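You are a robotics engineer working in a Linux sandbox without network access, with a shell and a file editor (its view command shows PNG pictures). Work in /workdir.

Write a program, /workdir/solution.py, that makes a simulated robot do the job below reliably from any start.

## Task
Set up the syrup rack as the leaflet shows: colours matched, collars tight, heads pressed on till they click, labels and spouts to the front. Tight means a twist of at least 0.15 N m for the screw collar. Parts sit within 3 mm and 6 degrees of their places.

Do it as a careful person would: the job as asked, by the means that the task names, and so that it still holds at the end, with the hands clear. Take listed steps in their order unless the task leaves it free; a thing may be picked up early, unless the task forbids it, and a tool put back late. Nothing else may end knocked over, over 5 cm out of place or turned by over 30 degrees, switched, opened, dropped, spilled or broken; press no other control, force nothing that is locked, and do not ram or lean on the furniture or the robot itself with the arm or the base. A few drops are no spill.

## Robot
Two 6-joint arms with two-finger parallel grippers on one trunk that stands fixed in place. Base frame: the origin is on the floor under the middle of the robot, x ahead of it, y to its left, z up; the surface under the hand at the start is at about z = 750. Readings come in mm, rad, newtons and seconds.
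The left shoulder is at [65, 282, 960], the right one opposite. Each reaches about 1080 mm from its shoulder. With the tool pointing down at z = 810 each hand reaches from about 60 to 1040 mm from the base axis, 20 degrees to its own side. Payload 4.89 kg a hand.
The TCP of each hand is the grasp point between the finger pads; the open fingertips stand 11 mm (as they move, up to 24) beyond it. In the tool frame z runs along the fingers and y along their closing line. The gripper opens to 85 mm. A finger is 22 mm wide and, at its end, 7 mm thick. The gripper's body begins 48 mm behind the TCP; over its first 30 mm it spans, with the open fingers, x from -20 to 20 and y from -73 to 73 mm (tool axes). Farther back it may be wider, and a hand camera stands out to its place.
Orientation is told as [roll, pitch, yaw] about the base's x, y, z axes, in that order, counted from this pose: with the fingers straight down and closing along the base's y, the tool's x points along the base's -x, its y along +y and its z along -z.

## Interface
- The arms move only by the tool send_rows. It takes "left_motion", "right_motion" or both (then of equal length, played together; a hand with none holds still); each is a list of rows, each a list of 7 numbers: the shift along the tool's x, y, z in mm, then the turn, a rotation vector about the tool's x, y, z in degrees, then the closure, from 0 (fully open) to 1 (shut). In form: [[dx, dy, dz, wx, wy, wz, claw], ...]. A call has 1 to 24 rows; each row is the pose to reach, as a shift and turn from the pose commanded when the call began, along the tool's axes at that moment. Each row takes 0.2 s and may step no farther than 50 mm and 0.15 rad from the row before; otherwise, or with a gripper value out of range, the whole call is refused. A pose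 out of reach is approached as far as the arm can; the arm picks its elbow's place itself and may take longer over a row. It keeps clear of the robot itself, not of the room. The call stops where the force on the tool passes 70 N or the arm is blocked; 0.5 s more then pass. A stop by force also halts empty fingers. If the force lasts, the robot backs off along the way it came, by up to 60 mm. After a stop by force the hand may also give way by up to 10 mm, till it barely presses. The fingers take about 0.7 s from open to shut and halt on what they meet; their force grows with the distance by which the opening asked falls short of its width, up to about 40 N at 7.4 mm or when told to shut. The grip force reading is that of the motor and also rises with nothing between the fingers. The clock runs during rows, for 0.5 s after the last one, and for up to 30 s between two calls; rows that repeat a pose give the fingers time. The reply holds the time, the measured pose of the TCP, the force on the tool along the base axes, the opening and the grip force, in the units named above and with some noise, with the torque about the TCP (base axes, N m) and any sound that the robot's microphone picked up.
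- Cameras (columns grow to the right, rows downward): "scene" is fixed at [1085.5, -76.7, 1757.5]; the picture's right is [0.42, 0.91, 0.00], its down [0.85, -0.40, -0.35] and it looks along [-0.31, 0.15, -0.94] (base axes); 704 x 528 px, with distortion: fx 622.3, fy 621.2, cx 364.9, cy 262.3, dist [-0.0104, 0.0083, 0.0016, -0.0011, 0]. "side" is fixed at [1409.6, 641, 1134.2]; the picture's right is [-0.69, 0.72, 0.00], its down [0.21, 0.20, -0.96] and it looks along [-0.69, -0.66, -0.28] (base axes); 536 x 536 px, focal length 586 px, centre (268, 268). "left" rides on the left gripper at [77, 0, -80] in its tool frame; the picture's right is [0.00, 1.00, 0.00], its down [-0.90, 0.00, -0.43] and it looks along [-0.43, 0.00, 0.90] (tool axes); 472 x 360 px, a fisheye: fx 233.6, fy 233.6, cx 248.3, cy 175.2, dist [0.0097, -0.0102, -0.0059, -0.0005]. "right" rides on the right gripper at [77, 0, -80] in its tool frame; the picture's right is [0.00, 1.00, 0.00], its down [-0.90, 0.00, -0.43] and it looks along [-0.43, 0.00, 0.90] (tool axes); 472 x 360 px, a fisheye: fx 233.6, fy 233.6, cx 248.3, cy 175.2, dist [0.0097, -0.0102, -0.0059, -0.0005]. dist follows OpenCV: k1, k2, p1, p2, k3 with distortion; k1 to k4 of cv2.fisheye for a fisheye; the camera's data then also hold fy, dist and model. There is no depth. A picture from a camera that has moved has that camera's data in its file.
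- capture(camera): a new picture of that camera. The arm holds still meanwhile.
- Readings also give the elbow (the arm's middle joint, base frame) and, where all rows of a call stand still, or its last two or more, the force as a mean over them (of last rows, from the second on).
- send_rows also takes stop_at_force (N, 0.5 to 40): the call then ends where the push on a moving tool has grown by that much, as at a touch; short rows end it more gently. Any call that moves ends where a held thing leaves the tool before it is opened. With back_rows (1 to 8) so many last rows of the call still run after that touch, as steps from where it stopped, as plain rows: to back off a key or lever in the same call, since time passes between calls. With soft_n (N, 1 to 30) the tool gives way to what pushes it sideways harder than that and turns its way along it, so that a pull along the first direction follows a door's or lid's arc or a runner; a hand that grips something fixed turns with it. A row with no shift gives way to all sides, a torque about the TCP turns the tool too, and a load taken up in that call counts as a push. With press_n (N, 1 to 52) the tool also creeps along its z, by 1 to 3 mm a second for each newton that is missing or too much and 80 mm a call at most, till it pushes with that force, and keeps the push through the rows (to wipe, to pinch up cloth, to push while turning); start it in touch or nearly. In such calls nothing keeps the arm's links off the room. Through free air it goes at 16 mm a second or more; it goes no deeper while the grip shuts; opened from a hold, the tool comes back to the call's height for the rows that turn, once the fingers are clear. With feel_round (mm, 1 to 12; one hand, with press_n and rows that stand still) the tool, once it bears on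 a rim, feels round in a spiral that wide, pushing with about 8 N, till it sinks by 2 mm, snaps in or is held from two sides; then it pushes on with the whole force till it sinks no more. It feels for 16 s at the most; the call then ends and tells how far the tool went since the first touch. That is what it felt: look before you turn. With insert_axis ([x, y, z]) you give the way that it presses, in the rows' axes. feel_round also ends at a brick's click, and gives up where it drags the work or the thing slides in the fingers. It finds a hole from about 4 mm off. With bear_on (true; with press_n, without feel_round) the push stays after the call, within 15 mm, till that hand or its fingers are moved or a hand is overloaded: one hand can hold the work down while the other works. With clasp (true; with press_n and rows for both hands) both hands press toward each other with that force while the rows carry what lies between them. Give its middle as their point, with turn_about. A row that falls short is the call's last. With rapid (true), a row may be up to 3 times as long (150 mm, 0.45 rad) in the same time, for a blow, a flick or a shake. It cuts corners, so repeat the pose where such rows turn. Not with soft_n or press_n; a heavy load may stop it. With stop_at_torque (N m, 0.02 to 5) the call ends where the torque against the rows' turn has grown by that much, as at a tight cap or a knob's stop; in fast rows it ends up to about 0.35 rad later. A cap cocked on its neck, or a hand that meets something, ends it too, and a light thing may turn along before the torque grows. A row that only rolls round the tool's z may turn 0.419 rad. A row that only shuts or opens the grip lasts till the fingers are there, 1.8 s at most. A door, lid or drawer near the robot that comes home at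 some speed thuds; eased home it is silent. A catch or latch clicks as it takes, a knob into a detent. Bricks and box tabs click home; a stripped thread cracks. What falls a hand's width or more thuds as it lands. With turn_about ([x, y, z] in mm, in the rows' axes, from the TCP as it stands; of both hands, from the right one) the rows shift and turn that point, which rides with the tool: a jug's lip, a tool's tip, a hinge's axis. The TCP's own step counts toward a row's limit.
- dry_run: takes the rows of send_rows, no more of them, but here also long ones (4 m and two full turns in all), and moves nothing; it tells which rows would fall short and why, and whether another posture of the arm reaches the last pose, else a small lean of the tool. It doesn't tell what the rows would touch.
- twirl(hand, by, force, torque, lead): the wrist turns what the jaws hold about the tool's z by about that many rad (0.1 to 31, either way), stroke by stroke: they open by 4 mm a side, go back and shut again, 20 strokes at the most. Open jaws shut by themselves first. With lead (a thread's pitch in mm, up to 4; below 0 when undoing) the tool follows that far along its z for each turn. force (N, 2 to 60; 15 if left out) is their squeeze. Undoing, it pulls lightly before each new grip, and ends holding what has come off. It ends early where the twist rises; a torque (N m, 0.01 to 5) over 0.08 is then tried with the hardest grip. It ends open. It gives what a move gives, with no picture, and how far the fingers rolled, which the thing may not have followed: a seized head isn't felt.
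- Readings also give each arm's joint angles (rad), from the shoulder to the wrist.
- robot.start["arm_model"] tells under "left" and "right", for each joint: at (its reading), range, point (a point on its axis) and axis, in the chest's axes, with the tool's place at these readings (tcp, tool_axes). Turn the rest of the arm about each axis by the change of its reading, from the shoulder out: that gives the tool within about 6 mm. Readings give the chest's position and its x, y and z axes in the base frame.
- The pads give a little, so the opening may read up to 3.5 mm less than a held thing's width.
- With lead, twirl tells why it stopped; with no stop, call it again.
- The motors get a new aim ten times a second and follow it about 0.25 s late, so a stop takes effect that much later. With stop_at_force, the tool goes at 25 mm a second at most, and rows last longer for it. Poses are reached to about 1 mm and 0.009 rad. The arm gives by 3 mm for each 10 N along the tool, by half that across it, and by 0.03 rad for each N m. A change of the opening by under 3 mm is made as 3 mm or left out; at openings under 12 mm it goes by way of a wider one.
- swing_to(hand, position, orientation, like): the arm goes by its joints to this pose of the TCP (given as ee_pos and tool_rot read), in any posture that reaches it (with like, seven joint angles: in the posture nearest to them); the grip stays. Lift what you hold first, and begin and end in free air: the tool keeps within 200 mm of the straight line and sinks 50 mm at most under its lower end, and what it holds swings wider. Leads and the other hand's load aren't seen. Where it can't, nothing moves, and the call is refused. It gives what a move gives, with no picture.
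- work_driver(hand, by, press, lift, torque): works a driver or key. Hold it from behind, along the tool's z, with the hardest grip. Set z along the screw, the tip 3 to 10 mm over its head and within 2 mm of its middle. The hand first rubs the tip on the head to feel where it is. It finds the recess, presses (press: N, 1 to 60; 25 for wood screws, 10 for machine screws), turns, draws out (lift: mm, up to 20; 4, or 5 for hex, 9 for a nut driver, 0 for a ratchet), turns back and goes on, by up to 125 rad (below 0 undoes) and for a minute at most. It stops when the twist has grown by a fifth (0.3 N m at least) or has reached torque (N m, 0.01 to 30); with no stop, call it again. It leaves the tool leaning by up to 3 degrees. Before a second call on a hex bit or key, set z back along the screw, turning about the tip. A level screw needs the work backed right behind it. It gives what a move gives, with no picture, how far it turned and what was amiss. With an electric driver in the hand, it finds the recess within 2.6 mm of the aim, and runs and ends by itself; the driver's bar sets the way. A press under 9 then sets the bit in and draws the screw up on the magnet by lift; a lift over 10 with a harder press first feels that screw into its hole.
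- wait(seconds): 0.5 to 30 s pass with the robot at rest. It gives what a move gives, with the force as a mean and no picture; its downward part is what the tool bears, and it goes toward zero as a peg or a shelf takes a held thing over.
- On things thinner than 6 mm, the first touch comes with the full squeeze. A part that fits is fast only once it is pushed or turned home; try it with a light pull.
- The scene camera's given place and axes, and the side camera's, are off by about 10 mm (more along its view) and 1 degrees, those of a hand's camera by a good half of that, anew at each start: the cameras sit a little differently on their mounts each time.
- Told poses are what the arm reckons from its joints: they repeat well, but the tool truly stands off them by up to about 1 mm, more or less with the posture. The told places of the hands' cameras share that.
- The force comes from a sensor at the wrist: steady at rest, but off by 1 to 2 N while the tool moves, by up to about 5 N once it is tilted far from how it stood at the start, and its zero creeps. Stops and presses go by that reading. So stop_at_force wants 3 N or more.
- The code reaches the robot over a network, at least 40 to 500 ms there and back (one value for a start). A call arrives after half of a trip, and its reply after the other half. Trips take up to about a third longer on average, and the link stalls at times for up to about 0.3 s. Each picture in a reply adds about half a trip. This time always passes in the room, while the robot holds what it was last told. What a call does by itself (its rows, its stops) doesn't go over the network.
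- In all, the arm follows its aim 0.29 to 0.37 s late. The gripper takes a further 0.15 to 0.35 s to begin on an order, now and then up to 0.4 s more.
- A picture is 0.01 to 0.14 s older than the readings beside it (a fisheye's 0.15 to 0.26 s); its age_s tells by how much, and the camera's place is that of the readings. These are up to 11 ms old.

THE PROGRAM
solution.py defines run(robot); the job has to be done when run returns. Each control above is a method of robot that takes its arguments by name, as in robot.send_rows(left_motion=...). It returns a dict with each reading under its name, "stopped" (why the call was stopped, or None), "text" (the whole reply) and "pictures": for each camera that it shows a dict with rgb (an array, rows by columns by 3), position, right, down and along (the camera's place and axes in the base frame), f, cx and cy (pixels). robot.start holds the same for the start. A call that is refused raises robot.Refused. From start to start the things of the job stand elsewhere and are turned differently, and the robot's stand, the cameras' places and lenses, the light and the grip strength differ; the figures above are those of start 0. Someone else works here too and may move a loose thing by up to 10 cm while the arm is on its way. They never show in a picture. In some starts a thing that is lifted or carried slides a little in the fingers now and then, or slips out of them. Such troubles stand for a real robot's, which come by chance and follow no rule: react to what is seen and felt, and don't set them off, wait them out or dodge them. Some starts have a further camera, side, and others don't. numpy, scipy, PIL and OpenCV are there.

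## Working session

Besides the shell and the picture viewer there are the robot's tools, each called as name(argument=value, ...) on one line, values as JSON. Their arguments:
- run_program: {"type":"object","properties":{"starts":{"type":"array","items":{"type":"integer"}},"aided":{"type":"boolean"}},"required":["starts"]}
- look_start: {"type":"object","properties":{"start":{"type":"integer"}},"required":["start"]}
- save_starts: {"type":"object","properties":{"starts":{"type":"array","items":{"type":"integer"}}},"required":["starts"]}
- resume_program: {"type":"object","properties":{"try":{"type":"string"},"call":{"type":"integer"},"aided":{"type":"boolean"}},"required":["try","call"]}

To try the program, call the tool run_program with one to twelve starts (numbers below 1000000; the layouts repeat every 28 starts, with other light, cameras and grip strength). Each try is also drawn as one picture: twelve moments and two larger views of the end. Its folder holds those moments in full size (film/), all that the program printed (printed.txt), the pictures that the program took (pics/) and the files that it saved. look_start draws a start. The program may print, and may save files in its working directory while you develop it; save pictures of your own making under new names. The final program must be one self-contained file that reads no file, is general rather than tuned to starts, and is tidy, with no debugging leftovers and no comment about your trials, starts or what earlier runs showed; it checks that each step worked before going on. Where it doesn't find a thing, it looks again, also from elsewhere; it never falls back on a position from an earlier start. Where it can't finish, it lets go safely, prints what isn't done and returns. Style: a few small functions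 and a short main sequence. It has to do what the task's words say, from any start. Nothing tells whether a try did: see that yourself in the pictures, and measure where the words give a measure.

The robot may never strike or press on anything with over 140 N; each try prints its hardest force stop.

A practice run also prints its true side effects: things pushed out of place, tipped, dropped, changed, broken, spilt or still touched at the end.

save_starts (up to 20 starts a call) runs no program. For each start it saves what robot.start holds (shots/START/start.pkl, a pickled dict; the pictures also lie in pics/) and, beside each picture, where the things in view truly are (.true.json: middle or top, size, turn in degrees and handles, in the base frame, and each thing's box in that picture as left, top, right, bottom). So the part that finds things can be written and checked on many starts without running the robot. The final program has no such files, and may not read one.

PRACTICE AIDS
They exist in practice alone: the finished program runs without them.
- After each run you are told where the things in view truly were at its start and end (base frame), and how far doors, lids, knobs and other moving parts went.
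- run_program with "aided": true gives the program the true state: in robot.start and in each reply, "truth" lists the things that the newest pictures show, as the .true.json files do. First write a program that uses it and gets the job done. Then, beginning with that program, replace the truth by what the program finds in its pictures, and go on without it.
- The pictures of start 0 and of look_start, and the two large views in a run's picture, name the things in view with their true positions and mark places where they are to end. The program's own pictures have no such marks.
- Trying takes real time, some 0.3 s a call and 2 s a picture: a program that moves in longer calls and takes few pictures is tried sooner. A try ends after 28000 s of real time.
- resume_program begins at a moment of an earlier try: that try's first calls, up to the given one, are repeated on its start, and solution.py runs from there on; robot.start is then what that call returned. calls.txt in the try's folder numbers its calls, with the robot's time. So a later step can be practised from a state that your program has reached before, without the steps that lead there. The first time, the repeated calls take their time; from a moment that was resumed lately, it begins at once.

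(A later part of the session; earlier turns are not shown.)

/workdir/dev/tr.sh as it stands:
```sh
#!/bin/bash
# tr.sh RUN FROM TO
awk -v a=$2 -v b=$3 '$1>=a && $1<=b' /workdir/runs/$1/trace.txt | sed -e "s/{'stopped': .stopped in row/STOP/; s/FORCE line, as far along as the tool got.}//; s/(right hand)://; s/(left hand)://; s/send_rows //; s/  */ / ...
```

```bash
cd /workdir && dev/tr.sh 015_start56 330 420 200 | head -70
```

```text
331 * saf40 [809.0, 25.5, 960.5] F [-1.3, 2.6, 36.8] T [-0.08, 0.01, 0.02] w 24.4 {'heard': 'snap'}
337 confirm left cream head -> 0.56 (808.7 27.4 938.5 h-121.8 t0.0) err[-1.2 -0.2 -0.5] h-126.0 t0
337 press_head -> True
337 press_head orange
337 plan orange head -> left (0.0 -0.0 22.0 h-62.0 t180.0) (765.2 -29.2 938.5 h-126.9 t0.0) (828.8 188.4 768.5 h88.2 t0.0) err[ 1.8 -0.1 0.5] h90.0 t0
340 confirm left orange head -> 0.76 (827.1 187.5 768.5 h90.5 t0.0) err[ 0.1 -0.4 0.5] h90.0 t0
345 check_hold left -> 0.57 (828.0 187.7 768.5 h90.9 t0.0) err[ 1. -0.1 -0.5] h90.0 t0 hold [ 0.87 0.07 22. 0.3 0.02 117.78]
346 take orange head -> left (765.2 -29.2 938.5 h-126.9 t0.0) (827.7 188.1 803.4 h90.9 t0.0) err[ 0.7 0.3 34.4] h90.0 t0
349 check_hold left -> 0.63 (764.2 -28.8 997.5 h-128.4 t0.1) err[-1.8 0.9 -1.5] h-128.0 t0 hold [ 0.9 1.07 23.33 0.28 0.02 119.11]
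349 confirm left orange flask -> 0.28 (763.1 -29.7 826.5 h-133.5 t0.0) err[-1.9 -0.7 -0.5] h-127.0 t0
349 confirm left collar 1.50 -> 0.44 (764.2 -28.7 891.5 h-139.5 t0.0) err[-0.8 0.3 -0.5] h126.0 t0
352 lower left (765.0 -23.8 938.5 h-126.9 t0.0) 24 0 -> 10.63 (764.8 -23.9 949.2 h-127.0 t0.1) err[ -1.4 5.6 -49.8] h-128.0 t0
354 lower left (764.2 -28.7 938.5 h-126.9 t0.0) 13.63 0.37 -> 7.85 (764.2 -28.9 946.4 h-127.0 t0.3) err[ -1.9 0.5 -52.6] h-128.0 t0
355 check_hold left -> 0.60 (764.3 -28.5 946.5 h-126.9 t0.3) err[-0.9 0.9 -1.5] h-127.0 t1 hold [ 0.93 1.41 23.19 0.27 0.02 119. ]
357 * saf40 [764.9, -30.4, 960.7] F [-2.9, 1.7, 35.3] T [-0.09, 0.01, 0.02] w 24.8 {'heard': 'snap'}
363 confirm left orange head -> 0.68 (763.7 -29.3 938.5 h-128.3 t0.0) err[-1.3 1.4 -0.5] h-127.0 t1
363 press_head -> True
363 press_head green
363 plan green head -> left (0.0 -0.0 22.0 h-62.0 t180.0) (722.0 -87.6 938.5 h-126.9 t0.0) (828.9 260.3 768.5 h89.2 t0.0) err[1.9 0.1 0.5] h90.0 t0
366 confirm left green head -> 0.77 (827.3 259.6 768.5 h91.0 t0.0) err[ 0.3 -0.2 0.5] h90.0 t0
372 check_hold left -> 0.69 (827.9 259.9 768.5 h91.0 t0.0) err[ 0.9 0.1 -0.5] h90.0 t0 hold [ -0.15 0.14 22.51 0.36 -0.1 118.19]
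373 take green head -> left (722.0 -87.6 938.5 h-126.9 t0.0) (827.4 259.3 803.2 h91.0 t0.0) err[ 0.4 -0.5 34.2] h90.0 t0
376 check_hold left -> 0.52 (721.6 -86.6 996.1 h-126.7 t0.4) err[-1.6 0.8 -1. ] h-128.0 t0 hold [ -0.17 1.37 23.76 0.32 -0.1 117.93]
376 confirm left green flask -> 0.38 (720.9 -86.5 826.5 h-126.2 t0.0) err[-1.1 1.5 -0.5] h-127.0 t0
376 confirm left collar 1.50 -> 0.65 (721.4 -87.2 891.5 h-132.7 t0.0) err[-0.6 0.8 -0.5] h128.0 t0
379 lower left (722.2 -82.3 938.6 h-126.9 t0.0) 24 0 -> 10.78 (722.2 -82.5 949.3 h-127.3 t0.1) err[ -0.9 4.9 -47.7] h-128.0 t0
382 lower left (721.4 -87.2 938.5 h-126.9 t0.0) 13.78 0.22 -> 7.03 (721.2 -87.1 945.5 h-127.2 t0.1) err[ -1.9 0.3 -51.5] h-128.0 t0
383 check_hold left -> 0.56 (721.2 -86.9 945.6 h-128.4 t0.1) err[-1.8 0.8 -1.4] h-129.0 t0 hold [ -0.08 1.6 23.72 0.31 -0.11 119.13]
385 * saf40 [721.2, -88.8, 961.2] F [-2.1, 4.2, 39.1] T [-0.05, -0.01, 0.03] w 24.8 {'heard': 'snap'}
391 confirm left green head -> 0.72 (721.3 -87.3 938.5 h-128.2 t0.0) err[-1.7 1.4 -0.5] h-127.0 t1
391 press_head -> True
393 real 1875 s, cpu 71 s, 376 MB
```

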